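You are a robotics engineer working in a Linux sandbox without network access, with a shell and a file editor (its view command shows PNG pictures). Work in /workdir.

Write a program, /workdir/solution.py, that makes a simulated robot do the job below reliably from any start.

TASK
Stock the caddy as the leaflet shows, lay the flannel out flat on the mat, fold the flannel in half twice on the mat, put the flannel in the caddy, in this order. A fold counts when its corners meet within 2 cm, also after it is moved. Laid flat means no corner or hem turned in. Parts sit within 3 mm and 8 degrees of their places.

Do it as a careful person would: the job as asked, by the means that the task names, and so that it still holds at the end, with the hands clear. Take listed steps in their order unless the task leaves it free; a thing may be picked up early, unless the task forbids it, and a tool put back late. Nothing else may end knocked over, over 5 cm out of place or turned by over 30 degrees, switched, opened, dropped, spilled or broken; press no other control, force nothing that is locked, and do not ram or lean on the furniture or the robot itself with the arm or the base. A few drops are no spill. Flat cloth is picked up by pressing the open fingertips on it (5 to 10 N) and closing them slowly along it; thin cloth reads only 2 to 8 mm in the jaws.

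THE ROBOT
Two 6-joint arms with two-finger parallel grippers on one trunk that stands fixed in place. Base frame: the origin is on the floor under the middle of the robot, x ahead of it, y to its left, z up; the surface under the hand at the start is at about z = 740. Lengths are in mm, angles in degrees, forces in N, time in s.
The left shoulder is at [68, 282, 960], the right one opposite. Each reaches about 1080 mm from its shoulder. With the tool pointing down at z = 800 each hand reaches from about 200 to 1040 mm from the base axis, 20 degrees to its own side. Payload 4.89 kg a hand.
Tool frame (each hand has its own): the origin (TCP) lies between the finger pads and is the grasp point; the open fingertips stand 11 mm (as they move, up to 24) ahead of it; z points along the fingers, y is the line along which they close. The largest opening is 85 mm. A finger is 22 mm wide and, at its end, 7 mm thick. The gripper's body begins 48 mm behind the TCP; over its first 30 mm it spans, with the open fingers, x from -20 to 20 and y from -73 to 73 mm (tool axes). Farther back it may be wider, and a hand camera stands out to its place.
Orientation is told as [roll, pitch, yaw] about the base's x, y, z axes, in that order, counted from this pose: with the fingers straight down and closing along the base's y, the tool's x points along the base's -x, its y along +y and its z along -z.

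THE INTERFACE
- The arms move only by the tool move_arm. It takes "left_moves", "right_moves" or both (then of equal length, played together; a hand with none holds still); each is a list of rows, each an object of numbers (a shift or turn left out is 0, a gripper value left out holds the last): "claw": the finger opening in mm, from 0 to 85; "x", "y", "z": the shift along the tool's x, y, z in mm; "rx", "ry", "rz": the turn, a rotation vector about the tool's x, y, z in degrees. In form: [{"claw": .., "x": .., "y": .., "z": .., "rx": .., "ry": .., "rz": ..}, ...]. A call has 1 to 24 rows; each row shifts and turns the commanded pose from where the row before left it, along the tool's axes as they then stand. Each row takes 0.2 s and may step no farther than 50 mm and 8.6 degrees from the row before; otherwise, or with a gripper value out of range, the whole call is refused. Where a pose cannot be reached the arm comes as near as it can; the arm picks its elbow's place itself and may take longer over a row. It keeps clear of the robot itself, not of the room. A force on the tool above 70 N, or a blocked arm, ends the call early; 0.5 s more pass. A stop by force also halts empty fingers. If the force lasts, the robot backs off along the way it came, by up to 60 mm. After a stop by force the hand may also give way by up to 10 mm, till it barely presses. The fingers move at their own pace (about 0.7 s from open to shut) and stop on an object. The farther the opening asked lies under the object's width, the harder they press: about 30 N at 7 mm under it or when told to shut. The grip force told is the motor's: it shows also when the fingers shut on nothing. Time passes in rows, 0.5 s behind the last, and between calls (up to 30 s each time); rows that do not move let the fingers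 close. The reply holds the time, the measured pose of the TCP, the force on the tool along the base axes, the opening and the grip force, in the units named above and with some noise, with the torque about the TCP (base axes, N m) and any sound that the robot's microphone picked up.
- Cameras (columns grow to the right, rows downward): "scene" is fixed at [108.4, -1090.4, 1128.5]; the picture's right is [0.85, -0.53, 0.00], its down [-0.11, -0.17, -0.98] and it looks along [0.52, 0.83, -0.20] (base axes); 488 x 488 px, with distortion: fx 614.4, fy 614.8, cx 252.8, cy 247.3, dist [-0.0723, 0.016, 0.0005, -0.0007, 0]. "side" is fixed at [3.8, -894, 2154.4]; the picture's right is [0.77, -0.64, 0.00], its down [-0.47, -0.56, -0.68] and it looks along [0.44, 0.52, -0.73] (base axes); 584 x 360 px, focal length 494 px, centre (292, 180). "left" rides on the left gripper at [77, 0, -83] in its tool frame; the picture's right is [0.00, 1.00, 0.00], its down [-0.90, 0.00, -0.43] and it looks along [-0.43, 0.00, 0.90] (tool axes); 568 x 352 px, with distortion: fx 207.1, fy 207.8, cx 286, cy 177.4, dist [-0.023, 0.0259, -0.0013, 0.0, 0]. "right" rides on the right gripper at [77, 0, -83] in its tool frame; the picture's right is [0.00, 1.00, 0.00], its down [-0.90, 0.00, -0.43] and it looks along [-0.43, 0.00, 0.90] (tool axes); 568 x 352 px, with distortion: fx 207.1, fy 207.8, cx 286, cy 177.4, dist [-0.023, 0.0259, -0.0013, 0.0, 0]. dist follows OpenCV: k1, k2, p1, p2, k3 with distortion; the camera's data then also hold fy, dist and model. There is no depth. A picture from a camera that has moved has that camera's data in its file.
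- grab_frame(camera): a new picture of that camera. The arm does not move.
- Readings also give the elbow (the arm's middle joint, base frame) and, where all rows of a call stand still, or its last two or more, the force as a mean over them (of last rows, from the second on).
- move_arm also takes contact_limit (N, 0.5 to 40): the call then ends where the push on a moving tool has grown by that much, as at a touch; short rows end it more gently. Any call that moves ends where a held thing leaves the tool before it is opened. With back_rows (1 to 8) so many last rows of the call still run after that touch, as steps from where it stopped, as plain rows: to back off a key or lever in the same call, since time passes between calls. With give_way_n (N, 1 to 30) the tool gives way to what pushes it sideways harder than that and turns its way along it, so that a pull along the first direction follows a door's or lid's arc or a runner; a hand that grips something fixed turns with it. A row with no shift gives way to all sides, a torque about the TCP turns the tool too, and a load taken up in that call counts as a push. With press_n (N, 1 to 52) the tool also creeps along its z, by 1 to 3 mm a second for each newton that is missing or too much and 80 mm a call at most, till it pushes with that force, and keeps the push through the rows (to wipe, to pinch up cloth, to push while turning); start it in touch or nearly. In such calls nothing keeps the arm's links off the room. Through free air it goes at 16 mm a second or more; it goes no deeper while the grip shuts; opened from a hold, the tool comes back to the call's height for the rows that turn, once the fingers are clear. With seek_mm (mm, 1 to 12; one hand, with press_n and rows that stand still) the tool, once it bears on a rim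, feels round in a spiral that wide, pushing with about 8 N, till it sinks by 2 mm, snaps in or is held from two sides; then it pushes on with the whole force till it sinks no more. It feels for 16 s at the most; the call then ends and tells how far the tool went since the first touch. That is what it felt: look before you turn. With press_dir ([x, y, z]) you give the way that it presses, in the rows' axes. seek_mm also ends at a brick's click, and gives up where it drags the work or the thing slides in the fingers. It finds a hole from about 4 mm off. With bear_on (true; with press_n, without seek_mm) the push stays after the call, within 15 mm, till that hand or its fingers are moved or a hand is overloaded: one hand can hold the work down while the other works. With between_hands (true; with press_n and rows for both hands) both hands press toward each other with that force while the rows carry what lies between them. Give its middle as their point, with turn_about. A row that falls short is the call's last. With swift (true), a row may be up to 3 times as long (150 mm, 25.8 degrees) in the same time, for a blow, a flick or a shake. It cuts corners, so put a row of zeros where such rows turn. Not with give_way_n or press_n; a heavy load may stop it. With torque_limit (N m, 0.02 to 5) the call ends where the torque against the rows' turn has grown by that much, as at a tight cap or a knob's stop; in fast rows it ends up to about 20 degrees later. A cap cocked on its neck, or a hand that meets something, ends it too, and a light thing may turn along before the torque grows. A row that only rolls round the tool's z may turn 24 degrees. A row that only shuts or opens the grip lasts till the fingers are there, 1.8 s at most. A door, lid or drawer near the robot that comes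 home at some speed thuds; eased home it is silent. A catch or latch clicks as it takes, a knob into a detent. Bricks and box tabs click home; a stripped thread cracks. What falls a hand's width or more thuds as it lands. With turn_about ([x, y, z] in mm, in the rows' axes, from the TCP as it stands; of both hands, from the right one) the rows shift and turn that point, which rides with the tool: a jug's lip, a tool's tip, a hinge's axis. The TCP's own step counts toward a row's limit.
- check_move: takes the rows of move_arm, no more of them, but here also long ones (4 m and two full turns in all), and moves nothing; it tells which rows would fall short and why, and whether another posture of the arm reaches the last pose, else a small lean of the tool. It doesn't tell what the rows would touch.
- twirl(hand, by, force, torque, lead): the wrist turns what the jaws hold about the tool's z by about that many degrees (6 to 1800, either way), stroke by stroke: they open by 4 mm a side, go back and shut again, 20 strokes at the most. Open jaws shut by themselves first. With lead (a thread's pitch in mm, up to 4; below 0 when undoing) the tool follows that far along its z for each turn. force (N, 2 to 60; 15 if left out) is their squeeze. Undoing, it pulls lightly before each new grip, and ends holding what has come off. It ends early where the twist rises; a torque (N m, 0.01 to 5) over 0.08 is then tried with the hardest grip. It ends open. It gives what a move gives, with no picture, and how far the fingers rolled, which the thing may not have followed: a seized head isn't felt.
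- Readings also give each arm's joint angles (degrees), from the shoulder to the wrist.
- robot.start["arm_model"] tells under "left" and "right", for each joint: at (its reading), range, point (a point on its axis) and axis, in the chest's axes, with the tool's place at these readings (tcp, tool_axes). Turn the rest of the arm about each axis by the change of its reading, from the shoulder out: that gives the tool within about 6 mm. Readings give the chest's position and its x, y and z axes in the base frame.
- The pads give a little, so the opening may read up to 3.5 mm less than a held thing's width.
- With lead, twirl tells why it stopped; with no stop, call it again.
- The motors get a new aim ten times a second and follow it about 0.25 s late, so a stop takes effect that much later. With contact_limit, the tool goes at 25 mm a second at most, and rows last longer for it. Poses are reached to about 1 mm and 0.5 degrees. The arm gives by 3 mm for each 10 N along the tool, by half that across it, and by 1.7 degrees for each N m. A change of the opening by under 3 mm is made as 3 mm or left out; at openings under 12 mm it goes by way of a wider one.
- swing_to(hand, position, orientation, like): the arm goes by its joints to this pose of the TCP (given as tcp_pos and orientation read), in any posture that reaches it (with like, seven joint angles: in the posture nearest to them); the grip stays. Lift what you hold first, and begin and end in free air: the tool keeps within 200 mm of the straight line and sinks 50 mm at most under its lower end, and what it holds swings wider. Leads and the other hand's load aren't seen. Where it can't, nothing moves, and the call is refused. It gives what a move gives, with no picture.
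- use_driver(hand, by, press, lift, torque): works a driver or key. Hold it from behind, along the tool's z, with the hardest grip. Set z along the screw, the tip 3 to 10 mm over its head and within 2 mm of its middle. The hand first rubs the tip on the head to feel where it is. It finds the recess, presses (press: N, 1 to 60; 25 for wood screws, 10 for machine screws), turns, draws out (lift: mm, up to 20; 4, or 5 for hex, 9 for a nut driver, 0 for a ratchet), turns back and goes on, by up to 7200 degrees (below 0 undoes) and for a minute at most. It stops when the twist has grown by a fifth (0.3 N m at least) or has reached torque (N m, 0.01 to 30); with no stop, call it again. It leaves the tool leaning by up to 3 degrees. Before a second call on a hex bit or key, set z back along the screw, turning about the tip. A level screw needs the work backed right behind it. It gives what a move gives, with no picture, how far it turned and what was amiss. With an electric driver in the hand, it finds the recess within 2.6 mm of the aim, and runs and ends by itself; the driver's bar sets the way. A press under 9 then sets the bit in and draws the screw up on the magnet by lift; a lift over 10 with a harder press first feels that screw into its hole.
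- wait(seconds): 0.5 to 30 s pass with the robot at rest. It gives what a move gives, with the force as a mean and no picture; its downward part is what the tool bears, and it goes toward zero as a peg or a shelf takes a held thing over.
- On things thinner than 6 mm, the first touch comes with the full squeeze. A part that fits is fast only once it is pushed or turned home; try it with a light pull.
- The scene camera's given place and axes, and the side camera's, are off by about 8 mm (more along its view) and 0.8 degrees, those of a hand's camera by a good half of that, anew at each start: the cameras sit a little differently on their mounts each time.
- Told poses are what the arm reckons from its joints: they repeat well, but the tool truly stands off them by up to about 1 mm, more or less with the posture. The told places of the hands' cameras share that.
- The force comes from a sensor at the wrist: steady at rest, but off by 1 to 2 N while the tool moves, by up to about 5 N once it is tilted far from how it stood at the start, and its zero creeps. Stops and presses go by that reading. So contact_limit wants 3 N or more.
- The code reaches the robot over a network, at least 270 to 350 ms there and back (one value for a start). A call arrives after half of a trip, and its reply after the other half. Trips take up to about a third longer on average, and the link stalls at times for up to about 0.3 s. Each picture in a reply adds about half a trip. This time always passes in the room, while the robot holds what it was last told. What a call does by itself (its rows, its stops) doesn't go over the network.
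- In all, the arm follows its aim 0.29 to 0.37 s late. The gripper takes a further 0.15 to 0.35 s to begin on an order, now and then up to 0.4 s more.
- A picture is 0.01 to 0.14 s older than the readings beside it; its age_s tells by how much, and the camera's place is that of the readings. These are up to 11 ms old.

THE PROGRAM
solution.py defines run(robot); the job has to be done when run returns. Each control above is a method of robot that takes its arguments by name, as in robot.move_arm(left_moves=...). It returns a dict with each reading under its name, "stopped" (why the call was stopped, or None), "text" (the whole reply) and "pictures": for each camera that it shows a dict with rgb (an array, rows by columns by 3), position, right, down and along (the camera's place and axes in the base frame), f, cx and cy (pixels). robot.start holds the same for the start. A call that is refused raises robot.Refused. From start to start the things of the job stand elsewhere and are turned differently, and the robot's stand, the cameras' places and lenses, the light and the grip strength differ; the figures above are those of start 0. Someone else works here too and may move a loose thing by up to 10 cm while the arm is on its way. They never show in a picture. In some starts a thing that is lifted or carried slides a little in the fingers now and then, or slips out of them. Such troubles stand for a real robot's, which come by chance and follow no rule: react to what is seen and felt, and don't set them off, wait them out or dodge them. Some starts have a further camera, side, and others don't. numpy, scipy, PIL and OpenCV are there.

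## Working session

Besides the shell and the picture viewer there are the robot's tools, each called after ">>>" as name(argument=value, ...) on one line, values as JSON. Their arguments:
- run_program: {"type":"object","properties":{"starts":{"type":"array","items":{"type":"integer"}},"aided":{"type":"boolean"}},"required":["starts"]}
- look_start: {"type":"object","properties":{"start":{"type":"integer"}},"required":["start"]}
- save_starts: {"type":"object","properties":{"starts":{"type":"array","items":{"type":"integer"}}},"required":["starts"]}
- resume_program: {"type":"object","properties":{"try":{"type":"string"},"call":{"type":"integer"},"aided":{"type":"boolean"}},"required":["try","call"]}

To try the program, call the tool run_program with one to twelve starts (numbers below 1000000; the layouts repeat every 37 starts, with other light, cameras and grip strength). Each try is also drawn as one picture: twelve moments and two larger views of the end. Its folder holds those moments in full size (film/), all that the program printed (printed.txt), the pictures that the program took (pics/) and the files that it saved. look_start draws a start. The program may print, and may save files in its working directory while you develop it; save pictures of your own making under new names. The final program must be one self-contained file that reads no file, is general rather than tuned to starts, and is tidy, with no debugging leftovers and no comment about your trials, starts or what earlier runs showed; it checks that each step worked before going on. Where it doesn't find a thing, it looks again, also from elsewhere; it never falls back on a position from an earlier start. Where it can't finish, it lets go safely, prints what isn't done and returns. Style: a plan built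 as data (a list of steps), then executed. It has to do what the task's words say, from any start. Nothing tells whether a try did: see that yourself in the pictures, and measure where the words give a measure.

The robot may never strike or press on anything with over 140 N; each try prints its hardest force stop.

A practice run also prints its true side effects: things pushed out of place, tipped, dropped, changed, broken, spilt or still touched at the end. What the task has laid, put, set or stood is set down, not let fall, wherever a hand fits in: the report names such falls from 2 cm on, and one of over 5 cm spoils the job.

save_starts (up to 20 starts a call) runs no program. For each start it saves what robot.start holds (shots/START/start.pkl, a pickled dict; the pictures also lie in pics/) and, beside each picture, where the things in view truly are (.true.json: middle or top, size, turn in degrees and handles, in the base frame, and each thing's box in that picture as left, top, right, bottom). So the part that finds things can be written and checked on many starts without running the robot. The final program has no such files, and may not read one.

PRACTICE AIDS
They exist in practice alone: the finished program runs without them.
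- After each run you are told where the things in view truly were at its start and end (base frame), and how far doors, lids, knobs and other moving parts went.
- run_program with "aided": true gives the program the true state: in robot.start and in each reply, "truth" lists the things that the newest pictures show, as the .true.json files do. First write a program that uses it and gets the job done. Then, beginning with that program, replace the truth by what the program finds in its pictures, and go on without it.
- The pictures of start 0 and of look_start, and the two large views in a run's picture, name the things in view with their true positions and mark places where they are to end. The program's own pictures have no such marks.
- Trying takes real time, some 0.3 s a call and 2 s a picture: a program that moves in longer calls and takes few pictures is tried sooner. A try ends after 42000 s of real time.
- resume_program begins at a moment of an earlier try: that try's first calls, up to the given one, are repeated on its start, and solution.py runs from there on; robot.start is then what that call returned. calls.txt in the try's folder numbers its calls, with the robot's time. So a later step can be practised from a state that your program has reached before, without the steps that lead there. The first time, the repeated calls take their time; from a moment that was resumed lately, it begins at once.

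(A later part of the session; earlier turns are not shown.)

```bash
cd /workdir; cat src/f_fold.py
```

```text
# ---------------------------------------------------------------- handling the flannel

FINGERTIPS = tip_ahead(0.0)
PINCH_FORCE, WIPE_FORCE, IRON_FORCE, WIPE_OPENING, STIFFNESS = 5.0, 5.5, 8.0, 14.0, 0.75
SHUTTING = np.array([1, 1, 1, 0.6, 0.3, 0, 0])
UPRIGHT = np.zeros((2, 2))
CLEAR = pose((600, -120, 950), 20)
MIDDLE = np.array(MAT_SIZE) / 2
BRINK, OVERHANG, MARGIN = -25.5, 22.0, 36.0
APPROACH = ((50, 130, 25), (12, 75, 44), (0, 45, 50), (0, 0, 50))
SCOOP = ((15, -13, 85), (15, -13, 52), (11.5, -9.5, 40), (7.5, -6.5, 28), (4, -3, 16), (0, 0, 0))


class Pinch(NamedTuple):
    """A way to pinch up a tip of the flannel: how far from its end, and with which opening."""
    bite: float
    opening: float

    def deeper(self, by):
        return Pinch(self.bite + by, self.opening + by)


CORNER_PINCH = Pinch(14.0, 40.0)


class Hem(NamedTuple):
    """A hem in the hands: the place where it was taken, its length, how far the right and the left hand bite, and its layers."""
    place: np.ndarray
    width: float
    bites: np.ndarray
    layers: int


class Hands:
    """What the hands do with cloth. Points are given in the mat's frame, which lies at its near right corner."""

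    def __init__(self, rig, bench):
        self.rig, self.bench = rig, bench
        self.reversed = dict.fromkeys(HANDS, 0.0)
        self.grips = {}
        self.corners = None

    @property
    def mat(self):
        return level_frame(self.bench.mat, MAT_TOP) @ frame(at_height(-MIDDLE, 0))

    def reaching(self, hand, point, yaw, ahead=0.0, lean=(0.0, 0.0), toward=None):
        return leant_to_reach(hand, carried(self.mat, point), yaw + self.bench.mat[2], ahead, lean, toward)

    def fingertips(self, hand):
        q = self.rig.aim[hand]
        return carried(np.linalg.inv(self.mat), q[:3] + FINGERTIPS * tool_axes(q)[:, 2])

    def span(self):
        return norm(self.fingertips("left") - self.fingertips("right"))

    def along(self):
        return bearing(self.fingertips("left") - self.fingertips("right"))

    def holds(self, hand):
        return 0.45 < self.rig.opening(hand) < 20

    def go(self, paths, **options):
        """Move the hands, and make sure that they get there."""
        stopped = self.rig.move(paths, **options)
        if stopped:
            log("SHORT", stopped)  #D
            raise Mishap

    def carry(self, paths, **options):
        """Move the hands, and make sure that they still hold the flannel."""
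        self.go(paths, **options)
        if not all(map(self.holds, paths)):
            log("LOST")  #D
            raise Mishap

    def outline(self, hand, spot, half):
        return outline_in(self.rig.look(hand), self.mat, spot, half)

    def overview(self, hands=HANDS):
        """The flannel's outline, seen from high above the mat; of the hands only these move."""
        goals = {"left": self.reaching("left", (140, 180, 360), 0.0), "right": CLEAR}
        self.go({hand: [at_least(self.rig.aim[hand], 880), goals[hand]] for hand in hands}, claw={"left": 85})
        log("OVERVIEW")  #D
        return self.outline("left", MIDDLE, 460)

    def over(self, hand, tip, pinch, yaw, rise):
        """The pose in which the open fingertips stand so far above the cloth, in front of the tip."""
        point = at_height(tip.inside(pinch.bite), 4 + rise)
        toward = tip.inward + 180 * (heading(tip.inward) @ (carried(self.mat, point) - shoulder(hand))[:2] < 0)
        return on_edge(self.reaching(hand, point, yaw + wrap(tip.inward - yaw, 180), tip_ahead(pinch.opening), toward=toward))

    def has_room(self, hand, tip, yaw):
        """Whether the hand can pinch this tip without touching the caddy or what stands in it."""
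        q = self.over(hand, tip, CORNER_PINCH, yaw, 0)
        points = carried(frame(q[:3], tool_axes(q)), hand_points(CORNER_PINCH.opening, 10))
        return all(np.maximum(block.gap(points), points[:, 2] - block.top).min() > 5 for block in self.bench.caddy_blocks() + self.bench.part_blocks(None))

    def take(self, holds):
        """Look closely at each hand's tip and pinch it up, a little deeper at each try; a hold is a tip and about the hand's yaw."""
        self.go({hand: [at_least(self.rig.aim[hand], 880)] + [self.over(hand, tip, CORNER_PINCH, yaw, rise) for rise in (130, 75)]
                 for hand, (tip, yaw) in holds.items()}, claw=dict.fromkeys(holds, CORNER_PINCH.opening))
        holds = {hand: (tip.refound(self.outline(hand, tip.point, 90)), yaw) for hand, (tip, yaw) in holds.items()}
        for hand, (tip, yaw) in holds.items():
            pinch = CORNER_PINCH
            while not self.pinch_up(hand, tip, pinch, yaw):
                pinch = pinch.deeper(4.0)
                if pinch.bite > CORNER_PINCH.bite + 8:
                    raise Mishap
                self.go({hand: [self.over(hand, tip, pinch, yaw, 75)]}, claw={hand: pinch.opening})
                tip = tip.refound(self.outline(hand, tip.point, 90))

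    def pinch_up(self, hand, tip, pinch, yaw):
        """Press the open fingertips on the cloth at this tip and close them slowly; tells whether they hold it."""
        rig = self.rig
        if not self.has_room(hand, tip, yaw):
            raise Mishap
        log("PINCH", hand, tip.point, tip.inward, norm(self.over(hand, tip, pinch, yaw, 0)[3:5]))  #D
        self.go({hand: [self.over(hand, tip, pinch, yaw, rise) for rise in (45, 15, 0)]})
        stopped = rig.grip({hand: pinch.opening * SHUTTING}, press_n=PINCH_FORCE, press_dir=downward(rig.aim[hand]))
        rig.move({hand: [shifted(rig.aim[hand], 4 * UP)]})
        log("HOLDS", hand, rig.opening(hand))  #D
        self.reversed[hand] = 180.0 * (abs(wrap(tip.inward - rig.aim[hand][5])) > 90)
        return not stopped and self.holds(hand) and rig.opening(hand) > 1.35

    def press_on(self, spots):
        """Press each hand's fingertips on the cloth at its spot [x, y, yaw]; they come in at a slant, which lays a raised corner down."""
        self.go({hand: [self.reaching(hand, at_height(spot[:2] + ahead * heading(spot[2]), rise), spot[2], FINGERTIPS)
                        for ahead, rise in ((16, 107), (16, 27), (5, 12), (0, 6))] for hand, spot in spots.items()}, claw=dict.fromkeys(spots, WIPE_OPENING))
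        self.rig.grip(dict.fromkeys(spots, [WIPE_OPENING] * 4), press_n=WIPE_FORCE)

    def slide(self, ways):
        """Drag the cloth along under the pressing fingertips, and lift them off it."""
        self.go({hand: [shifted(self.rig.aim[hand], self.mat[:3, :2] @ way)] * 2 for hand, way in ways.items()}, step=8, press_n=WIPE_FORCE)
        self.go({hand: [shifted(self.rig.aim[hand], 18 * UP)] * 3 for hand in ways}, claw=dict.fromkeys(ways, 32))

    def stroke(self, hand, corners, k, stations, level=0.0):
        """Lead the shut fingertips outward over one of these corners; a station is a depth from the corner and a rise."""
        tip = inward_from(corners, k)
        path = [on_edge(self.reaching(hand, at_height(tip.inside(depth), level + rise), wrap(tip.inward, 180), FINGERTIPS))
                for depth, rise in ((stations[0][0], 80), *stations)]
        self.go({hand: [at_least(self.rig.aim[hand], 850), *path[:2]]}, claw={hand: 0})
        self.go({hand: path[2:]}, step=10)

    def iron(self, hand, corners, k, level=0.0):
        """Press one of these corners down, which takes the curl out of it."""
        self.stroke(hand, corners, k, ((34, 24), (12, 6)), level)
        self.rig.grip({hand: [0] * 4}, press_n=IRON_FORCE, press_dir=downward(self.rig.aim[hand]))
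        self.go({hand: [shifted(self.rig.aim[hand], 50 * UP)]}, step=25)

    def let_go(self, hands):
        """Press the pinched corners on the ground and open the fingers on them, which draws the pinch out again."""
        rig = self.rig
        rig.grip({hand: [0, 0, 0, 0, 18, 18, 32, 32, 42, 42, 50] for hand in hands}, press_n=4.0, press_dir=downward(rig.aim[hands[0]]))
        rig.move({hand: [shifted(rig.aim[hand], 70 * UP)] for hand in hands}, step=35)

    def park(self, hand):
        """Open the hand and take it aside; the left arm gives way where the arms would meet."""
        rig = self.rig
        rig.grip({hand: [50]})
        for _ in range(3):
            if not rig.move({hand: [at_least(rig.aim[hand], 900), PARKED[hand]]}):
                return
            rig.move({"left": [shifted(rig.aim["left"], (0, 60, 30))]})

    def put_down(self):
        """Bring the flannel down on the mat, if a hand still holds it, and open the hands."""
        rig = self.rig
        hand = next(filter(self.holds, HANDS), None)
        for other in HANDS[::-1]:
            if other != hand:
                self.park(other)
        if hand:
            rig.move({hand: [at_least(rig.aim[hand], 950)] + [self.held(hand, station, 45) for station in ((190, 190, 420), (90, 90, 25))]})
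            rig.grip({hand: [50]})

    def fetch(self, outline):
        """Bring the flannel back to the middle of the mat, from the caddy or from the table's edge."""
        tips = [Tip(point, 90.0) for point in (outline[::15] + outline.mean(axis=0)) / 2 if point[0] > 10]
        tip = next((tip for tip in sorted(tips, key=lambda tip: norm(tip.point - MIDDLE)) if self.has_room("left", tip, 0.0)), None)
        if tip is None:
            raise Failed("the flannel lies where no hand can pinch it")
        log("FETCH", tip)  #D
        self.park("right")
        self.go({"left": [self.over("left", tip, CORNER_PINCH, 0.0, 150)]}, claw={"left": CORNER_PINCH.opening})
        self.pinch_up("left", tip, CORNER_PINCH, 0.0)
        self.put_down()

    def held(self, hand, point, inward, lean=(0.0, 0.0)):
        """The pose in which the hand holds its tip at this point, with the cloth toward inward."""
        return self.reaching(hand, point, wrap(inward - self.reversed[hand]), FINGERTIPS, lean)

    def holding(self, point, along, span, leans=UPRIGHT):
        """The poses in which the hands hold a line that runs from this point."""
        end = point + at_height(span * heading(along), 0)
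        return {"left": self.held("left", end, along + 180, leans[0]), "right": self.held("right", point, along, leans[1])}

    def follow(self, stations, **options):
        self.carry(paths_of(stations), **options)

    def stretch(self, poses, span, most, pull=3.0):
        """Widen the span until the cloth between the hands is taut; poses(span) tells where the hands are."""
        rig, pulls = self.rig, []
        for span in np.arange(span, max(span + 1, most), 7.0):
            self.follow([poses(span)] * 3)
            pulls.append((rig.force("right") - rig.force("left"))[:2] @ heading(self.along()) / 2)
            if pulls[-1] - min(pulls) > 0.7 * pull:
                break
        log("STRETCH", span, np.round(np.array(pulls) - min(pulls), 1).tolist())  #D
        return span - max(pulls[-1] - min(pulls) - pull, 0) / STIFFNESS

    def hem_at(self, place, ahead, rise, pitch, wider=0.0):
        """The poses in which the fingertips hold a hem, with its middle so far ahead of this place [x, y, yaw].

        At a pitch of 0 the fingers point down, at 90 ahead; they are pitched otherwise where an arm needs that to reach."""
        for extra in sorted(range(-36, 37, 2), key=abs) + [0]:
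            hem = self.mat @ level_frame(place) @ frame((ahead, 0, rise), turn_matrix("y", -pitch - extra))
            poses = {hand: pose_of(hem @ frame((0, SIDE[hand] * wider / 2, 0)) @ grip) for hand, grip in self.grips.items()}
            if all(Posture(hand, q).spare > 4 for hand, q in poses.items()):
                break
        return poses

    def hem_path(self, place, stations, way=1):
        """The hands' paths through these stations (ahead, rise, pitch), or with a way of -1 through their mirror images."""
        return paths_of([self.hem_at(place, way * ahead, rise, way * pitch) for ahead, rise, pitch in stations])

    def near_ends(self, ends):
        """Where the near hem, which lies about between this right and left end, truly has its ends.

        It is seen at a slant, so that what droops over the table's edge counts with its length."""
        x, y = ends.mean(axis=0)
        goals = {"left": self.reaching("left", (max(x, BRINK - OVERHANG) - 57, y, 127), 0.0, lean=(12.0, 0.0)), "right": CLEAR}
        self.go({hand: [at_least(self.rig.aim[hand], 850), goals[hand]] for hand in HANDS}, claw={"left": 85})
        ends = ends_of(self.outline("left", (x, y), 230)) + (2, 0)
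        log("ENDS", *ends)  #D
        return ends

    def draw_near(self, ends):
        """Drag the near hem by its ends to the table's edge, so that they do not turn under; returns where they are."""
        hands, slack = HANDS[::-1], np.clip(CLOTH - (ends[1, 1] - ends[0, 1]), 0, 16)
        if ends[:, 0].max() < BRINK + 12:
            return ends
        self.press_on({hand: (max(x + 16, 4), y - SIDE[hand] * 16, -45 * SIDE[hand]) for hand, (x, y) in zip(hands, ends)})
        self.slide({hand: (min(BRINK - x, 0), SIDE[hand] * (1 + slack / 2)) for hand, x in zip(hands, ends[:, 0])})
        return np.minimum(ends, (BRINK, np.inf))

    def overhang(self, ends):
        """Push the near hem on until it stands out over the table's edge; returns its right and left end."""
        hands = HANDS[::-1]
        for behind, inset, share in ((52, 32, 1.0), (56, 32, 0.7), (64, 45, 0.7)):
            misses, slack = BRINK - OVERHANG - ends[:, 0], np.clip(CLOTH - norm(ends[1] - ends[0]), 0, 16)
            if misses.min() > -7.5 and misses.max() < 7:
                break
            ways = np.where(misses > 4, misses + 4, share * misses)
            spots = {hand: (max(x + behind, 40 if way > 0 else 12), y - SIDE[hand] * inset, -45 * SIDE[hand]) for hand, (x, y), way in zip(hands, ends, ways)}
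            self.press_on(spots)
            self.slide({hand: (max(way, -8 - spots[hand][0]), SIDE[hand] * slack / 2) for hand, way in zip(hands, ways)})
            ends = self.near_ends(ends + np.outer(misses, (1, 0)))
        return ends

    def choose_grips(self, span, manners):
        """Settle how the hands are to hold a hem, so far apart; a manner tells how far the fingers point to the left, and the yaw."""
        self.grips = {}
        for hand, (toe, yaw) in manners.items():
            slant = PAD_WIDTH / 2 * np.sin(np.radians(toe))
            tips = (0, SIDE[hand] * span / 2 + slant, abs(slant))
            self.grips[hand] = frame(tips, turn_matrix("x", toe) @ turn_matrix("z", yaw) @ TOOL_DOWN) @ frame(-FINGERTIPS * UP)
            self.reversed[hand] = -yaw

    def scoop(self, place, layers):
        """Shut the jaws on the layers that stand out over the table's edge at this place, and lift them a little; False if a hand has none."""
        rig, hands = self.rig, list(self.grips)
        self.go(self.hem_path(place, APPROACH), claw=dict.fromkeys(hands, 85))
        for ahead, rise, opening in SCOOP:
            paths, claw = self.hem_path(place, [(ahead, rise + 2 * (layers - 1), 50)]), dict.fromkeys(hands, opening)
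< truncated lines 278-348 >
...self.take({"left": (tip, 0.0)})
        path = [shifted(self.rig.aim["left"], 150 * UP), on_diagonal(80, 435)] + [on_diagonal(30, 435)] * 4
        self.carry({"left": path + [on_diagonal(65, 385), on_diagonal(232, 170), on_diagonal(327, 25)]}, step=38)
        self.go({"right": [self.reaching("right", (40, 60, 200), 45.0)]}, claw={"right": 50})
        log("TAILPIC")  #D
        outline = self.outline("right", (100, 120), 190)
        return tip_at(outline, extreme(outline, 225))

    def take_diagonal(self, tip):
        """Get the flannel by two opposite corners."""
        for least in (390, 385, 375, 365, 340):
            tip = self.draw_out(tip)
            length = norm(tip.point - self.fingertips("left")[:2])
            log("TAIL", tip.point, tip.inward, length)  #D
            if length > least and tip.point[0] > max(-35, tip.point[1] - 135) and self.has_room("right", tip, 45.0):
                return self.take({"right": (tip, 45.0)})
            self.rig.grip({"left": [50]})
            self.go({"left": [shifted(self.rig.aim["left"], 80 * UP)], "right": [CLEAR]})
        raise Mishap

    def open_up(self, outline):
        """Get the heaped flannel by two neighbouring corners and smooth it: lay it as a triangle, and take the left hand to the apex."""
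        tips = [tip_at(outline, extreme(outline, angle)) for angle in (233, 180, 135, 45)]
        tips = [tip for tip in tips if tip.point.min() > -20 and self.has_room("left", tip, 0.0)]
        if not tips:
            return self.fetch(outline)
        self.take_diagonal(tips[(self.tried.count(self.open_up) - 1) % len(tips)])
        span = self.span() - 10
        leans = leans_of(self.holding((260, 30, 290), 90, span + 20))

        def poses(span, ahead=260.0, rise=290.0):
            return self.holding((ahead, 30, rise), 90, span, min(1.0, rise / 250) * leans)

        self.follow([poses(span, 90, 150), poses(span)], step=35)
        span = self.stretch(poses, span, min(span + 70, 430), 1.5)
        log("LAY triangle", span)  #D
        self.follow([poses(span, 260, 255), poses(span, 150, 130), poses(span, 50, 40), poses(span, 15, 12)], step=35)
        self.let_go(["left"])
        outline = self.overview(["left"])
        apex = tip_at(outline, extreme(outline, 0))
        way = 70 * heading(bearing(apex.point - self.fingertips("right")[:2]) - 96)
        self.press_on({"left": at_height(apex.inside(34), 0.0)})
        self.slide({"left": way})
        outline = self.overview(["left"])
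        self.take({"left": (tip_at(outline, extreme(outline, -15)), 0.0)})
        log("SPAN", self.span())  #D
        if not 170 < self.span() < 320:
            raise Mishap
        self.draw_over_edge()

    def smooth(self, outline):
        """Take the open flannel by its near corners and smooth it."""
        right, _, _, left = corners_of(outline)
        along = bearing(left - right)
        self.take({"right": (Tip(right, along - 45), 45.0), "left": (Tip(left, along - 135), -45.0)})
        self.draw_over_edge()

    def draw_over_edge(self):
        """Hang the held hem before the table and draw the flannel up over the edge, which smooths out its other end."""
        span, turn = self.span() - 10, 90 - self.along()

        def poses(span, ahead=-50.0, rise=335.0, share=0.0):
            lean = np.array([[8.0, 0.0], [30.0, 22.0]]) * min(1.0, rise / 150)
            return self.holding((ahead, MARGIN + 12, rise), 90 - share * turn, span, lean)

        self.follow([poses(span, 35, 150, 1.0), poses(span, 35, 300, 0.7), poses(span, 10, 335, 0.35), poses(span)], step=35)
        span = self.stretch(poses, span, 310)
        log("LAY edge", span)  #D
        self.follow([poses(span, *station) for station in ((-80, 335), (-80, 170), (200, 200), (235, 150), (235, 20))], step=30)
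        self.rig.grip(dict.fromkeys(HANDS, [30]))
        self.go({hand: [shifted(self.rig.aim[hand], (-10, -10, 70))] for hand in HANDS})
        self.tried.clear()

    def fling(self, outline):
        """Lift the near hem, pull it taut, fling the flannel out over the mat and draw it back."""
        self.take_by_faces(self.draw_near(ends_of(outline)), {"left": (15.0, -90.0), "right": (40.0, -90.0)})
        place = np.array([0.0, MARGIN + CLOTH / 2, 0.0])

        def poses(wider, ahead=136.0, rise=317.0):
            return self.hem_at(place, ahead, rise, 40.0, wider)

        self.follow([poses(-3, 26, 147), poses(-3)], step=35)
        wider = self.stretch(poses, -3, 30, 1.5)
        log("LAY fling", wider)  #D
        self.follow([poses(wider, 186)] * 4)
        self.follow([poses(wider, *station) for station in FLING], step=149, turn=25, swift=True)
        self.release_hem(place, (*FLING[-1], 40.0), -28.0)
        self.flings += 1

    def brush_corners(self, outline):
        """Sweep outward over the corners that do not show whole; that turns back those that stand up or lie on top."""
        self.park("right")
        for k, gap in enumerate(misfit(outline, self.corners)[:, 0]):
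            if gap > WHOLE:
                low = 11.0 if gap < 10.5 else 4.5
                log("BRUSH", k, gap)  #D
                self.stroke("left", self.corners, k, ((2 * gap + 20, 24), (2 * gap + 20, low), (2 * gap + 9, low), (2 * gap - 9, 12), (-6, low + 2), (-6, 30)))

    def iron_corners(self, outline):
        """Press down the corners that show whole; one that curls under would only be creased."""
        self.park("right")
        for k in np.flatnonzero(misfit(outline, self.corners)[:, 0] < WHOLE + 1):
            log("IRON", k)  #D
            self.iron("left", self.corners, k)

    def corner_gaps(self, outline):
        """How much each corner lacks, if the flannel lies square and with straight hems; else None."""
        if coverage(outline) < 0.9:
            return None
        self.corners = square_of(outline)
        sides, strays = sides_of(self.corners), misfit(outline, self.corners)
        log("FLAT?", coverage(outline), sides, strays[:, 5:-4].max(), strays[:, 0])  #D
        square = sides.min() > CLOTH - 7 and sides.max() < CLOTH + 16 and strays[:, 5:-4].max() < 9.7
        return strays[:, 0] if square else None

    def ways_for(self, outline):
        """The ways to go on with a flannel that has this outline, best first; none if it lies flat."""
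        gaps, corners, ironed = self.corner_gaps(outline), corners_of(outline), self.iron_corners in self.tried
        whole = gaps is not None and gaps.max() < 9.7 + 1.5 * ironed + 2.5 * (self.flings > 5)
        if whole and ironed:
            return []
        hem, bow = sides_of(corners)[3], misfit(outline, corners)[3].max()
        log("HEM", hem, coverage(outline), bow)  #D
        opened = 265 < hem < 335 and coverage(outline) > 0.4
        pinchable = corners[[0, 3], 0].min() > -15 and self.has_room("right", Tip(corners[0], 45.0), 45.0)
        suits = {self.brush_corners: gaps is not None and WHOLE < gaps.max() < 24,
                 self.iron_corners: whole,
                 self.fling: opened and hem > 285 and bow < 14 and corners[0, 1] > -12,
                 self.smooth: opened and pinchable}
        return [way for way in suits if suits[way] and way not in self.tried] + [self.open_up]

    def spread(self):
        """Open, smooth, fling, brush and iron the flannel, whichever its outline calls for and has not just been tried, until it lies flat."""
        self.tried, self.flings = [], 0
        self.put_down()
        while self.rig.reading["t"] < TIME_ALLOWED:
            try:
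                outline = self.overview()
                ways = self.ways_for(outline)
                if not ways:
                    return
                self.tried.append(ways[0])
                ways[0](outline)
            except Mishap:
                where()  #D
                self.put_down()
        raise Failed("the flannel would not lie flat")


# ---------------------------------------------------------------- folding the flannel

LAY_HALF = ((63, 318, 0),) * 4 + ((63, 297, 0), (42, 279, -3), (-33, 258, -10), (-141, 224, -22), (-191, 190, -30), (-198, 155, -30))
LIFT_PACKET = ((55, 110, 40), (90, 190, 25), (100, 255, 15))
LAY_PACKET = ((208, 255, 15), (208, 225, 15), (208, 206, 15), (195, 184, 18), (150, 155, 25), (72, 98, 32), (24, 52, 35), (0, 22, 35))


class Folder(Spreader):
    """Folds the flannel and puts it away."""

    def lower_hem(self, hem, place, way):
        """Bring the held hem over the one that lies about at this place; returns that one's right and left end, and whether they lie out.

        The right end may droop or curl, so it is taken to lie no farther from the left one than the hem is long."""
        self.carry(self.hem_path(place, [(-61, 64, -20)], way), step=25)
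        tips = {hand: Tip(placed((0, SIDE[hand] * hem.width / 2), place), place[2] - SIDE[hand] * (90 + 45 * way)) for hand in HANDS[::-1]}
        outlines = {hand: self.outline(hand, tip.point, 110) for hand, tip in tips.items()}
        right, left = ends = [tip.squared(outlines[hand]) for hand, tip in tips.items()]
        log("LOWER", *ends, [norm(outlines[hand] - end).min().round(1) for hand, end in zip(tips, ends)])  #D
        right = left + unit(right - left) * np.clip(norm(right - left), CLOTH / hem.layers - 2, CLOTH / hem.layers + 6)
        return np.array([right, left]), all(norm(outlines[hand] - end).min() < 13 for hand, end in zip(tips, ends))

    def lay_on(self, hem, ends, way):
        """Lay the held hem on the one that has these ends."""
        yaw, slack = line_between(*ends)[2], hem.layers - 1
        goal = line_between(*ends - np.outer(hem.bites + 5 * slack, way * heading(yaw)) + 2 * slack * heading(yaw - 90))
        stations = (-35, 36, -25), (0, 13 + 3 * hem.layers, -27)
        self.carry(self.hem_path(goal, stations, way), step=15)
        self.release_hem(goal, stations[-1], 20, hem.layers, way)

    def lay_double(self, hem, end, yaw, way):
        """Lift the flannel by the held hem and lay it double, turned by this yaw and so that the right ends of its hems lie at this point.

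        The crease comes to lie behind the hems, or with a way of -1 ahead of them."""
        top, place = np.array([70.0, hem.place[1], 0.0]), at_height(end + hem.width / 2 * heading(yaw + 90), yaw)
        self.follow([self.hem_at(hem.place, 55, 157, 40), self.hem_at(top, 0, 318, 20)]
                    + [self.hem_at(top + share * (place - top), 60 * share * way, 318, 20 * (1 - share)) for share in (0.25, 0.5, 0.75, 1.0)], step=30)
        for play in (6, 6, 8, 10):
            self.carry(self.hem_path(place, LAY_HALF, way), step=25)
            ends, whole = self.lower_hem(hem, place, way)
            miss = end[0] - ends[0, 0]
            if whole and abs(miss) < play:
                return self.lay_on(hem, ends, way)
            self.carry(self.hem_path(place, [(-28, 183, -10)], way))
            place[0] += 0.85 * miss
        raise Mishap

    def check_folds(self, outline, length, width, yaw=0.0):
        """Make sure that the flannel lies as a neat oblong of this size, turned by about this yaw."""
        turn = turn_matrix("z", yaw)[:2, :2]
        self.corners = square_of(outline @ turn) @ turn.T
        misses, strays = sides_of(self.corners) - (length, width, length, width), misfit(outline, self.corners)
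        log("FOLDED", sides_of(self.corners), strays.max(axis=1), self.corners.round().tolist())  #D
        if misses.min() < -12 or misses.max() > 18 or strays.max() > 16:
            raise Mishap

    def fold_once(self):
        """Take the flannel by its near hem and lay it double, turned a quarter, with one end over the table's edge."""
        hem = self.take_by_faces(self.draw_near(self.corners[[0, 3]]), {"left": (26.0, 90.0), "right": (35.0, 90.0)})
        self.lay_double(hem, (BRINK - OVERHANG, 55.0), -90.0, 1)
        self.check_folds(self.overview(), CLOTH, CLOTH / 2)

    def fold_again(self):
        """Take the doubled flannel by its near end and lay it double, aslant, with the tip of its open corner over the table's edge."""
        hem = self.take_by_faces(self.corners[[0, 3]], {"left": (-22.0, 90.0), "right": (34.0, 90.0)}, 2)
        self.lay_double(hem, (BRINK - OVERHANG - 5, 150.0), -45.0, -1)
        self.check_folds(self.overview(), CLOTH / 2, CLOTH / 2, -45)

    def take_packet(self):
        """Take the folded flannel by the faces of its open corner and lift it; returns how far the fingers bite."""
        for _ in range(3):
            self.check_folds(self.overview(), CLOTH / 2, CLOTH / 2, -45)
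            self.park("right")
            place = np.array([BRINK - 1.5, self.corners[0, 1], 0.0])
            self.choose_grips(0, {"left": (0.0, 90.0)})
            if self.scoop(place, 4):
                self.carry(self.hem_path(place, LIFT_PACKET), step=25)
                self.rig.look("scene")  #D
                return place[0] - self.corners[0, 0]
        raise Mishap

    def rest_on_mat(self, bite):
        """Lay the held flannel wholly on the mat, let it settle with the jaws eased, and lift it again."""
        place = np.array([bite + 6, 150.0, 0.0])
        self.carry(self.hem_path(place, LAY_PACKET[:-1] + ((0, 12, 50),)), step=20)
        self.rig.look("left")  #D
        for station, opening in (((6, 20, 50), 20), ((0, 12, 50), 0)):
            self.rig.move(self.hem_path(place, [station] * 8), claw={"left": opening})
            log("HOLDS rest", self.rig.opening("left"))  #D
            self.rig.look("left")  #D
        self.carry(self.hem_path(place, LIFT_PACKET), step=25)

    def stow(self):
        """Lift the folded flannel by its open corner and lay it along the diagonal of the caddy's tray."""
        tray = self.bench.in_caddy(TRAY_MIDDLE)
        tray = at_height(carried(np.linalg.inv(self.mat), at_height(tray, MAT_TOP)), tray[2] - self.bench.mat[2])
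        bite = self.take_packet()
        self.rest_on_mat(bite)
        place = at_height(tray[:2] + (CLOTH / 8 ** 0.5 - bite - 8) * heading(tray[2] + 135), tray[2] - 45)
        self.carry(self.hem_path(place, LAY_PACKET), step=20)
        self.release_hem(place, LAY_PACKET[-1], -22, 4)
        self.check_tray(tray)
        self.iron("right", np.array([placed(corner, tray) for corner in self.corners]), 3, TRAY_FLOOR - MAT_TOP + 2 * LAYER)
        self.check_tray(tray)

    def check_tray(self, tray):
        """Make sure that the flannel lies as a neat square within the walls of the tray."""
        goals = {"left": PARKED["left"], "right": self.reaching("right", at_height(tray[:2] + (40, 0), 200), 0.0)}
        self.go({hand: [at_least(self.rig.aim[hand], 880), goals[hand]] for hand in HANDS}, claw={"right": 85})
        log("STOWED")  #D
        outline = outline_in(self.rig.look("right"), self.mat @ level_frame(tray, 10.0), (0, 0), 160, 1)
        self.check_folds(outline, CLOTH / 2, CLOTH / 2)
        if np.abs(outline).max() > 112:
            raise Mishap
```

```bash
cd /workdir; sed -n 275,352p src/f_fold.py; cat src/a_core.py
```

```text
        self.go(self.hem_path(place, APPROACH), claw=dict.fromkeys(hands, 85))
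        for ahead, rise, opening in SCOOP:
            paths, claw = self.hem_path(place, [(ahead, rise + 2 * (layers - 1), 50)]), dict.fromkeys(hands, opening)
            if rig.move(paths, claw=claw):
                self.go(paths, claw=claw)
        rig.grip(dict.fromkeys(hands, [0, 0]))
        log("HOLDS faces", *[rig.opening(hand) for hand in hands])  #D
        for hand in hands: self.rig.look(hand)  #D
        if all(1.0 < rig.opening(hand) < 8 + 4 * layers for hand in hands):
            self.carry(self.hem_path(place, [(10, 40, 50)]))
            return True
        rig.grip(dict.fromkeys(hands, [85]))
        self.go(self.hem_path(place, APPROACH[-2::-1]))
        return False

    def take_by_faces(self, ends, manners, layers=1):
        """Take the near hem by its faces, close to its right and left end, where it stands out over the table's edge."""
        for inset in (20, 32, 24):
            ends = self.near_ends(ends)
            if layers == 1:
                ends = self.overhang(ends)
            place, width = np.array([BRINK - 1.5, ends[:, 1].mean(), 0.0]), norm(ends[1] - ends[0])
            self.choose_grips(width - 2 * inset, manners)
            if self.scoop(place, layers):
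                log("BITES", place[0] - ends[:, 0], width)  #D
                return Hem(place, width, place[0] - ends[:, 0], layers)
        raise Mishap

    def release_hem(self, place, station, retreat, layers=1, way=1):
        """Open the fingers at this station and take them so far ahead, off the hem."""
        ahead, rise, pitch = station
        for hand in self.grips: self.rig.look(hand)  #D
        self.rig.grip(dict.fromkeys(self.grips, [12 + 3 * layers]))
        stations = (ahead + retreat, rise, pitch), (ahead + retreat, rise + 40, pitch), (ahead, 125, np.clip(pitch, -15, 25))
        self.go(self.hem_path(place, stations, way), step=20)


def on_edge(q):
    """The pose raised so that the lowest edge of the leaning fingertips stands where their middle stood."""
    return shifted(q, PAD_WIDTH / 2 * np.sin(np.radians(norm(q[3:5]))) * UP)


def paths_of(stations):
    return {hand: [poses[hand] for poses in stations] for hand in stations[0]}


def leans_of(poses):
    return np.array([poses[hand][3:5] for hand in HANDS])


def line_between(right, left):
    """The place [x, y, yaw] midway between these points, facing so that they lie on its right and left."""
    return at_height((right + left) / 2, bearing(left - right) - 90)


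# ---------------------------------------------------------------- spreading the flannel

WHOLE, TIME_ALLOWED = 6.0, 1800.0
FLING = ((106, 317), (-19, 307), (86, 307), (206, 287), (236, 307), (216, 267), (216, 137), (161, 47), (76, 28), (34, 16))


class Spreader(Hands):
    """Lays the flannel out flat; it keeps count of its flings, and of what it has tried since it last smoothed the flannel."""

    def __init__(self, rig, bench):
        super().__init__(rig, bench)
        self.tried, self.flings = [], 0

    def draw_out(self, tip):
        """Lift the flannel by this tip and draw it across the mat; returns the tip that trails behind."""
        def on_diagonal(ahead, rise):
            return self.held("left", (ahead, ahead + 12, rise), 225)

        self.take({"left": (tip, 0.0)})
        path = [shifted(self.rig.aim["left"], 150 * UP), on_diagonal(80, 435)] + [on_diagonal(30, 435)] * 4
        self.carry({"left": path + [on_diagonal(65, 385), on_diagonal(232, 170), on_diagonal(327, 25)]}, step=38)
        self.go({"right": [self.reaching("right", (40, 60, 200), 45.0)]}, claw={"right": 50})
        log("TAILPIC")  #D
"""Stock the polishing caddy, then spread the flannel, fold it twice and put it in the caddy.

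Lengths are in mm, angles in degrees, places in the base frame. A hand's pose is the vector
[x, y, z, lean_x, lean_y, yaw]: the tool is turned by yaw about the vertical and then leant, so
that the fingers point toward (lean_x, lean_y) by as many degrees as that vector is long.
"""
import itertools
from contextlib import suppress
from functools import cached_property, lru_cache, partial
from typing import Callable, NamedTuple
import pickle, time  #D

import cv2
import numpy as np
from scipy import ndimage, optimize, spatial
from scipy.spatial.transform import Rotation

HANDS = ("left", "right")
UP = np.array([0.0, 0.0, 1.0])
TOOL_DOWN = np.diag([-1.0, 1.0, -1.0])
PAD_WIDTH = 22.0
_LOG = open("log.txt", "w")  #D
_PICS = []  #D
np.set_printoptions(precision=1, suppress=True, linewidth=200)  #D
def log(*a):  #D
    print(*[round(float(x), 2) if isinstance(x, (float, np.floating)) else x for x in a], file=_LOG); _LOG.flush()  #D


def where():  #D
    import traceback, sys  #D
    log("MISHAP", " < ".join(f"{f.name}:{f.lineno}" for f in traceback.extract_tb(sys.exc_info()[2])))  #D


class Mishap(Exception):
    """A thing is not where it was thought to be; a new look and a new try may help."""


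class Failed(Exception):
    """A step could not be done."""


# ---------------------------------------------------------------- geometry

def heading(angle):
    return np.array([np.cos(np.radians(angle)), np.sin(np.radians(angle))])


def bearing(vector):
    return float(np.degrees(np.arctan2(vector[1], vector[0])))


def wrap(angle, period=360.0):
    return (angle + period / 2) % period - period / 2


def norm(vector):
    return np.linalg.norm(vector, axis=-1)


def unit(vector):
    return np.asarray(vector, float) / max(norm(vector), 1e-9)


def across(vector):
    """The plane vector turned a quarter turn to the left."""
    return np.array([-vector[1], vector[0]])


def at_height(point, z):
    return np.array([point[0], point[1], z], float)


def pose(point, yaw=0.0, lean=(0.0, 0.0)):
    return np.array([*point[:3], *lean, yaw], float)


def shifted(q, offset):
    return q + np.array([*offset, 0.0, 0.0, 0.0])


def at_least(q, z):
    return shifted(q, max(0.0, z - q[2]) * UP)


def lean_matrix(lean):
    return Rotation.from_rotvec([lean[1], -lean[0], 0.0], degrees=True).as_matrix()


def tool_axes(q):
    return lean_matrix(q[3:5]) @ turn_matrix("z", q[5]) @ TOOL_DOWN


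def downward(q):
    """The downward direction in the tool's axes."""
    return (-tool_axes(q)[2]).tolist()


def turn_matrix(axis, angle):
    return Rotation.from_euler(axis, angle, degrees=True).as_matrix()


def frame(point, axes=np.eye(3)):
    return np.block([[axes, np.array(point, float)[:, None]], [np.zeros((1, 3)), np.ones((1, 1))]])


def level_frame(place, z=0.0):
    """The frame at a place [x, y, yaw] of the table."""
    return frame(at_height(place, z), turn_matrix("z", place[2]))


def carried(matrix, points):
    return np.asarray(points, float) @ matrix[:3, :3].T + matrix[:3, 3]


def pose_of(tool):
    """The pose of a hand whose tool has this frame."""
    lean = unit(tool[:2, 2]) * np.degrees(np.arccos(np.clip(-tool[2, 2], -1, 1)))
    return pose(tool[:3, 3], bearing((lean_matrix(lean).T @ tool[:3, :3] @ TOOL_DOWN)[:, 0]), lean)


def tip_ahead(opening):
    """How far the fingertips stand ahead of the TCP; the linkage swings them forward as they shut."""
    return np.sqrt(57.15 ** 2 - (opening / 2 - 5.1) ** 2) - 32.8


# ---------------------------------------------------------------- the arms

SIDE = {"left": 1.0, "right": -1.0}
UPPER_ARM, FOREARM, WRIST_SIDE, WRIST_AHEAD, WRIST_TO_TCP = 425.0, 392.0, 134.0, 100.0, 242.0


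def shoulder(hand):
    return np.array([60.0, 420.0 * SIDE[hand], 960.0])


class Posture:
    """Where the joints of an arm lie for a pose of its hand."""

    def __init__(self, hand, q):
        axes, base, side = tool_axes(q), shoulder(hand), SIDE[hand]
        self.wrist = q[:3] - WRIST_TO_TCP * axes[:, 2]
        flat = (self.wrist - base)[:2]
        self.azimuth = bearing(flat) + side * np.degrees(np.arcsin(min(1.0, WRIST_SIDE / norm(flat))))
        ahead, normal = at_height(heading(self.azimuth), 0), at_height(heading(self.azimuth + 90), 0)
        link = np.cross(axes[:, 2], normal)
        self.regular = norm(link)
        link = unit(link)
        self.inner_wrist = self.wrist - WRIST_AHEAD * link
        self.forearm_end = self.inner_wrist + side * WRIST_SIDE * normal
        out, rise = (self.forearm_end - base) @ ahead, self.forearm_end[2] - base[2]
        span = np.hypot(out, rise)
        self.spare = min(UPPER_ARM + FOREARM - span, span - 200.0)
        cosine = (UPPER_ARM ** 2 + span ** 2 - FOREARM ** 2) / (2 * UPPER_ARM * span)  #D
        lift = np.arctan2(rise, out) + np.arccos(np.clip(cosine, -1, 1))  #D
        self.elbow = base + UPPER_ARM * (np.cos(lift) * ahead + np.sin(lift) * UP)  #D
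        self.roll = np.degrees(np.arctan2(np.cross(-link, axes[:, 0]) @ axes[:, 2], -link @ axes[:, 0]))
        self.roll += 360 * np.round((self.azimuth - q[5] - self.roll) / 360)

    def underside(self):
        """Points under the wrist's joints."""
        disc = np.insert(45 * heading(np.arange(0, 360, 45)).T, 2, -62, axis=1)
        return np.vstack([joint + disc for joint in (self.wrist, self.inner_wrist, self.forearm_end)])

    def fine(self, spare=10.0):
        return self.spare >= spare and abs(self.roll) <= 170 and self.regular > 0.3


def leant_to_reach(hand, point, yaw, ahead=0.0, lean=(0.0, 0.0), toward=None):
    """The pose with this point so far ahead of the TCP, and with this lean.

    Where the arm needs that, it leans farther: away from the shoulder, or else along the bearing toward."""
    way = heading(bearing(point - shoulder(hand)) if toward is None else toward)
    for extra in np.arange(0.0, 70.0 - norm(lean), 2.0):
        q = pose(point, yaw, lean + extra * way)
        q = shifted(q, -ahead * tool_axes(q)[:, 2])
        if Posture(hand, q).spare >= 10:
            break
    return q


# ---------------------------------------------------------------- pictures

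class View:
    """A picture of a hand's camera, with the camera's frame and lens and with the frame and opening of the hand."""

    def __init__(self, data, hand, tool, opening):
        self.rgb, self.hand, self.tool, self.opening = data["rgb"].astype(np.float32), hand, tool, opening
        self.told = frame(data["position"], Rotation.from_matrix(np.column_stack([data["right"], data["down"], data["along"]])).as_matrix())
        self.lens = np.array([[data["f"], 0, data["cx"]], [0, data.get("fy", data["f"]), data["cy"]], [0, 0, 1]], float)
        self.dist = np.array(data.get("dist", np.zeros(5)), float)
        self.mount(np.zeros(6))

    @cached_property
    def tones(self):
        """For each pixel: log red over green, log blue over green, and log green."""
        red, green, blue = np.moveaxis(np.log(cv2.GaussianBlur(self.rgb, (0, 0), 0.6) + 2), -1, 0)
        return np.stack([red - green, blue - green, green], -1)

    def mount(self, error):
        """Correct the told place by the shift and the turn with which the camera sits on its mount."""
        self.position = carried(self.told, error[:3])
        self.axes = self.told[:3, :3] @ Rotation.from_rotvec(error[3:], degrees=True).as_matrix()

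    def shows(self, points):
        """Which of the points lie within the picture and not behind the fingers."""
        pixels = self.project(points)
        inside = (pixels > 4).all(-1) & (pixels < np.array(self.rgb.shape[1::-1]) - 5).all(-1)
        eye, ray = (self.position - self.tool[:3, 3]) @ self.tool[:3, :3], (np.asarray(points, float) - self.position) @ self.tool[:3, :3]
        _, y, z = np.moveaxis(eye + ray * (eye[0] - PAD_WIDTH / 2) / np.maximum(-ray[..., :1], 1e-6), -1, 0)
        behind = tip_ahead(self.opening) + 4 - z
        between = (np.abs(y) < 0.85 * self.opening / 2 - 3) & (z > -35)
        return inside & ((behind < 0) | between | (np.abs(y) > self.opening / 2 + 14 + behind))

    def project(self, points):
        """Pixels of the points; far outside the picture for those that the camera cannot see."""
        local = (np.asarray(points, float) - self.position) @ self.axes
        depth = np.maximum(local[..., 2], 1e-3)
        x, y = local[..., 0] / depth, local[..., 1] / depth
        r2 = np.minimum(x * x + y * y, 4.0)
        k1, k2, p1, p2, k3 = self.dist
        gain = 1 + r2 * (k1 + r2 * (k2 + r2 * k3))
        u = x * gain + 2 * p1 * x * y + p2 * (r2 + 2 * x * x)
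        v = y * gain + p1 * (r2 + 2 * y * y) + 2 * p2 * x * y
        pixels = np.stack([u, v], -1) * self.lens.diagonal()[:2] + self.lens[:2, 2]
        return np.where(r2[..., None] < 4.0, pixels, -1000.0)

    def sample(self, image, points, outside=0.0):
        """The image's values at the pixels where a two-dimensional array of points appears."""
        pixels = self.project(points).astype(np.float32)
        return cv2.remap(image.astype(np.float32), pixels[..., 0], pixels[..., 1], cv2.INTER_LINEAR,
                         borderMode=cv2.BORDER_CONSTANT, borderValue=(outside,) * 3)

    def edge_strength(self, lines):
        """How fast the colour changes along these lines of pixels; changes of shade count less."""
        slope = slopes(self.rgb, lines)
        return norm(slope - 0.6 * slope.mean(axis=-1, keepdims=True))


def slopes(image, lines):
    return ndimage.gaussian_filter1d(cv2.remap(image, lines[..., 0], lines[..., 1], cv2.INTER_CUBIC), 1.5, axis=1, order=1, mode="nearest")


# ---------------------------------------------------------------- the robot

class Rig:
    """The robot, driven by poses in the base frame."""

    def __init__(self, robot):
        self.robot = robot
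        self.reading = robot.start
        self.aim = {hand: self.pose(hand) for hand in HANDS}
        self.mounts = {hand: np.zeros(6) for hand in HANDS}
        self.eyes = {}

    def tool(self, hand):
        axes = Rotation.from_euler("xyz", self.reading[hand + "_orientation"], degrees=True).as_matrix() @ TOOL_DOWN
        return frame(self.reading[hand + "_tcp_pos"], axes)

    def pose(self, hand, tool=None):
        q = pose_of(self.tool(hand) if tool is None else tool)
        roll = -SIDE[hand] * self.reading[hand + "_joint angles"][6]
        q[5] += 360 * np.round((Posture(hand, q).roll - roll) / 360)
        return q

    def opening(self, hand):
        return self.reading[hand + "_opening"]

    def force(self, hand):
        return np.array(self.reading[hand + "_ft_force"], float)

    def send(self, rows, **options):
        """One call of move_arm; returns why it was stopped, or None."""
        t0 = time.time()  #D
        self.reading = self.robot.move_arm(**{hand + "_moves": moves for hand, moves in rows.items()}, **options)
        log("   t", self.reading["t"], "w", round(time.time() - t0), "n", len(list(rows.values())[0]), options or "", (self.reading["stopped"] or "")[:150], *[f"{h[0].upper()} {self.pose(h)} F{self.force(h)} o{self.opening(h)} g{self.reading[h + '_grasp_force']}" for h in rows])  #D
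        return self.reading["stopped"]

    def move(self, paths, step=45.0, turn=8.4, claw=None, **options):
        """Lead the hands together through their lists of poses; returns why they were stopped, or None."""
        paths = {hand: np.vstack([self.aim[hand], path]) for hand, path in paths.items()}
        legs = np.array([np.diff(path, axis=0) for path in paths.values()])
        turn /= 1 + max(norm(path[:, 3:5]).max() for path in paths.values()) / 200
        counts = np.maximum(norm(legs[..., :3]) / step, norm(legs[..., 3:]) / turn).max(axis=0)
        counts = np.maximum(np.ceil(counts - 1e-6), 1).astype(int)
        marks = np.concatenate([[0]] + [leg + np.arange(1, n + 1) / n for leg, n in enumerate(counts)])
        poses = {hand: np.column_stack([np.interp(marks, np.arange(len(path)), column) for column in path.T]) for hand, path in paths.items()}
        for batch in np.array_split(np.arange(1, len(marks)), np.ceil((len(marks) - 1) / 24)):
            rows = {hand: [row_between(way[k - 1], way[k]) for k in batch] for hand, way in poses.items()}
            for hand in set(rows) & set(claw or ()):
                rows[hand][0]["claw"] = float(claw[hand])
            stopped = self.send(rows, **options)
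            misses = {hand: self.pose(hand) - way[batch[-1]] for hand, way in poses.items()}
            for hand, miss in misses.items():
                astray = stopped or norm(miss[:3]) > 5 or norm(miss[3:]) > 2
                if astray and not stopped: log("   ASTRAY", hand, miss, [l[:200] for l in self.reading["text"].split("\n") if ":" not in l[:25]][:1])  #D
                self.aim[hand] = poses[hand][batch[-1]] + (miss if astray or "press_n" in options else 0)
            if stopped or max(norm(miss[:3]) for miss in misses.values()) > 15:
                return stopped or "fell short"
        return None

    def grip(self, openings, **options):
        """Take the jaws through their lists of openings while the arms stand still."""
        stopped = self.send({hand: [{"claw": float(w)} for w in widths] for hand, widths in openings.items()}, **options)
        if stopped or options:
            self.aim.update({hand: self.pose(hand) for hand in openings})
        return stopped

    def look(self, camera):
        reply = self.robot.grab_frame(camera=camera)
        hand = camera if camera in HANDS else "left"
        view = View(reply["pictures"][camera], hand, self.tool(hand), self.opening(hand))
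        view.mount(self.mounts.get(camera, np.zeros(6)))
        if camera in self.eyes:
            view.tool = view.told @ np.linalg.inv(self.eyes[hand])
            self.aim[hand] = self.pose(hand, view.tool)
        view.index = len(_PICS); _PICS.append(dict(reply["pictures"][camera], rgb=cv2.imencode(".jpg", np.ascontiguousarray(reply["pictures"][camera]["rgb"][..., ::-1]), [cv2.IMWRITE_JPEG_QUALITY, 97, cv2.IMWRITE_JPEG_SAMPLING_FACTOR, cv2.IMWRITE_JPEG_SAMPLING_FACTOR_444])[1].tobytes(), cam=camera, mount=self.mounts.get(camera), tool=view.tool, truth=reply.get("truth"), reading={k: v for k, v in self.reading.items() if k.startswith(HANDS) or k == "t"}))  #D
        fl = [t for t in reply.get("truth") or [] if t["name"] == "flannel"]  #D
        log("   pic", view.index, camera, *([np.array(fl[0]["own_corners"]).astype(int).tolist(), fl[0]["top_z"], fl[0]["lies_open"]] if fl else []))  #D
        return view


def row_between(a, b):
    axes = tool_axes(a)
    turn = Rotation.from_matrix(axes.T @ tool_axes(b)).as_rotvec(degrees=True)
    return dict(zip(("x", "y", "z", "rx", "ry", "rz"), map(float, [*axes.T @ (b - a)[:3], *turn])))
```

```bash
cd /workdir; for s in 40 42; do echo == $s; grep -n -B6 -A3 SHORT runs/058_start$s/printed.txt | cut -c1-260; done; ls runs/058_start40
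```

```text
== 40
== 42
calls.txt
film
film.png
log.txt
pics
pics.pkl
printed.txt
solution.py
```

```bash
cd /workdir; for s in 40 42; do echo == $s; grep -n -B7 -A6 SHORT runs/058_start$s/log.txt | cut -c1-330; done
```

```text
== 40
250-HOLDS faces 1.5 9.6
251-   pic 35 left [[557, 357, 751], [553, 46, 741], [862, 35, 746], [870, 354, 743]] 751.0 0.98
252-   pic 36 right [[557, 357, 751], [553, 46, 741], [862, 35, 746], [870, 354, 743]] 751.0 0.98
253-   t 375.4 w 12 n 1   L [557.6 329.2 798.7  45.8  29.5 102.2] F[ 1.4  1.4 -1.7] o1.5 g31.0 R [558.7  57.6 797.7  42.3  39.4 107.2] F[ 1.3 -1.9 -0.2] o9.2 g29.6
254-BITES [19.5 16.5] 309.01
255-   t 379.4 w 43 n 15   L [ 715.8  290.4 1085.3   22.5   20.5   75.8] F[ 1.   0.8 -0.6] o1.5 g31.0 R [ 635.1   37.6 1083.5   23.6   29.2   77.3] F[ 0.5 -0.8  0. ] o9.2 g29.6
256-   t 383.1 w 41 n 14  stopped in row 14 (right hand): the held thing left the tool; the commanded pose is now the measured one L [ 831.2    2.3 1086.2   26.     0.4   -0. ] F[ 0.7 -0.3 -0.4] o1.5 g31.2 R [ 562.6    3.2 1084.6   34.5    0.1    0.4] F[ 0.9  0.  -0.5] o0.0 g0.0
257:SHORT stopped in row 14 (right hand): the held thing left the tool; the commanded pose is now the measured one
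258-MISHAP run:1924 < fold_once:1824 < lay_double:1800 < follow:1469 < carry:1342 < go:1338
259-   pic 37 scene [[858, 2, 1074], [856, -58, 804], [722, 36, 748], [870, -3, 764]] 1074.0 0.12
260-STEP lay the flannel out flat 383.1
261-   t 385.5 w 16 n 1   R [ 562.6    3.2 1084.6   34.5    0.2    0.5] F[ 1.1  0.2 -0.2] o49.6 g0.1
262-   t 388.7 w 29 n 11   R [ 639.7 -420.7 1000.3   -0.1    0.3    0.3] F[ 0.  -0.1  0.1] o50.0 g0.1
263-   t 392.6 w 45 n 15   L [ 797.1  145.5 1159.6    6.9    0.1   99.5] F[ 0.1 -0.7  0. ] o1.5 g30.8
== 42
293-   t 506.1 w 98 n 7 {'press_n': 5.0, 'press_dir': [-0.0, -0.0, 1.0]}  L [625.  437.2 768.2  -0.1   0.1 -47. ] F[-1.6 -0.2  4.8] o1.7 g7.3
294-   t 507.3 w 15 n 1   L [625.1 437.3 771.4  -0.1   0.1 -47. ] F[-0.6  0.2  0.1] o1.7 g6.9
295-HOLDS left 1.7
296-   t 512.1 w 49 n 18   L [ 539.7  429.1 1099.7    8.3   -0.1  -90.1] F[-0.9  0.3 -0.6] o1.2 g5.7 R [ 533.7  145.3 1093.5   29.9   21.7   89.6] F[ 1.4  1.6 -1.4] o3.2 g4.3
297-   t 513.7 w 16 n 3   L [ 540.2  428.9 1099.7    8.2   -0.1  -90.2] F[ 0.   0.6 -1.1] o1.2 g5.9 R [ 533.6  145.4 1093.7   29.7   21.6   89.7] F[ 0.7  1.4 -1.2] o3.2 g4.4
298-   t 515.4 w 16 n 3   L [ 540.   436.  1099.6    8.2   -0.   -89.6] F[-1.   0.5  0.1] o1.2 g5.8 R [ 533.5  145.4 1093.7   29.7   21.6   89.7] F[ 0.6  1.2 -1.3] o3.2 g4.1
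299-   t 516.7 w 12 n 3  stopped in row 3 (left hand): the held thing left the tool; the commanded pose is now the measured one L [ 539.9  443.  1099.7    8.2   -0.1  -89.7] F[-0.5  1.3 -0.1] o0.0 g0.1 R [ 533.5  145.4 1093.6   29.7   21.6   89.7] F[ 0.5  1.1 -1.7] o3.2 g4.2
300:SHORT stopped in row 3 (left hand): the held thing left the tool; the commanded pose is now the measured one
301-MISHAP spread:1758 < smooth:1671 < draw_over_edge:1682 < stretch:1475 < follow:1469 < carry:1342 < go:1338
302-   t 518.6 w 16 n 1   L [ 539.9  442.8 1099.7    8.2    0.   -89.7] F[-0.6  1.4  0.2] o49.6 g0.2
303-   t 522.2 w 31 n 13   L [ 640.4  480.  1000.    -0.1    0.1   -0. ] F[-1.8  1.   1.3] o49.6 g0.1
304-   t 526.9 w 44 n 18   R [683.9 195.  791.3   0.1   0.1  45. ] F[-1.5  0.8  0.5] o3.2 g3.7
305-   t 528.8 w 15 n 1   R [684.1 194.7 791.    0.1   0.1  45. ] F[-1.1  1.1  0.5] o50.5 g0.0
306-   t 532.7 w 7 n 10   L [ 734.5  285.2 1102.    -0.1    0.1   -0.1] F[-0.8  1.2 -0.3] o85.3 g0.1 R [ 600.2 -120.4  950.7   -0.2   -0.2   20. ] F[-0.6  0.8  0.2] o50.5 g0.1
```

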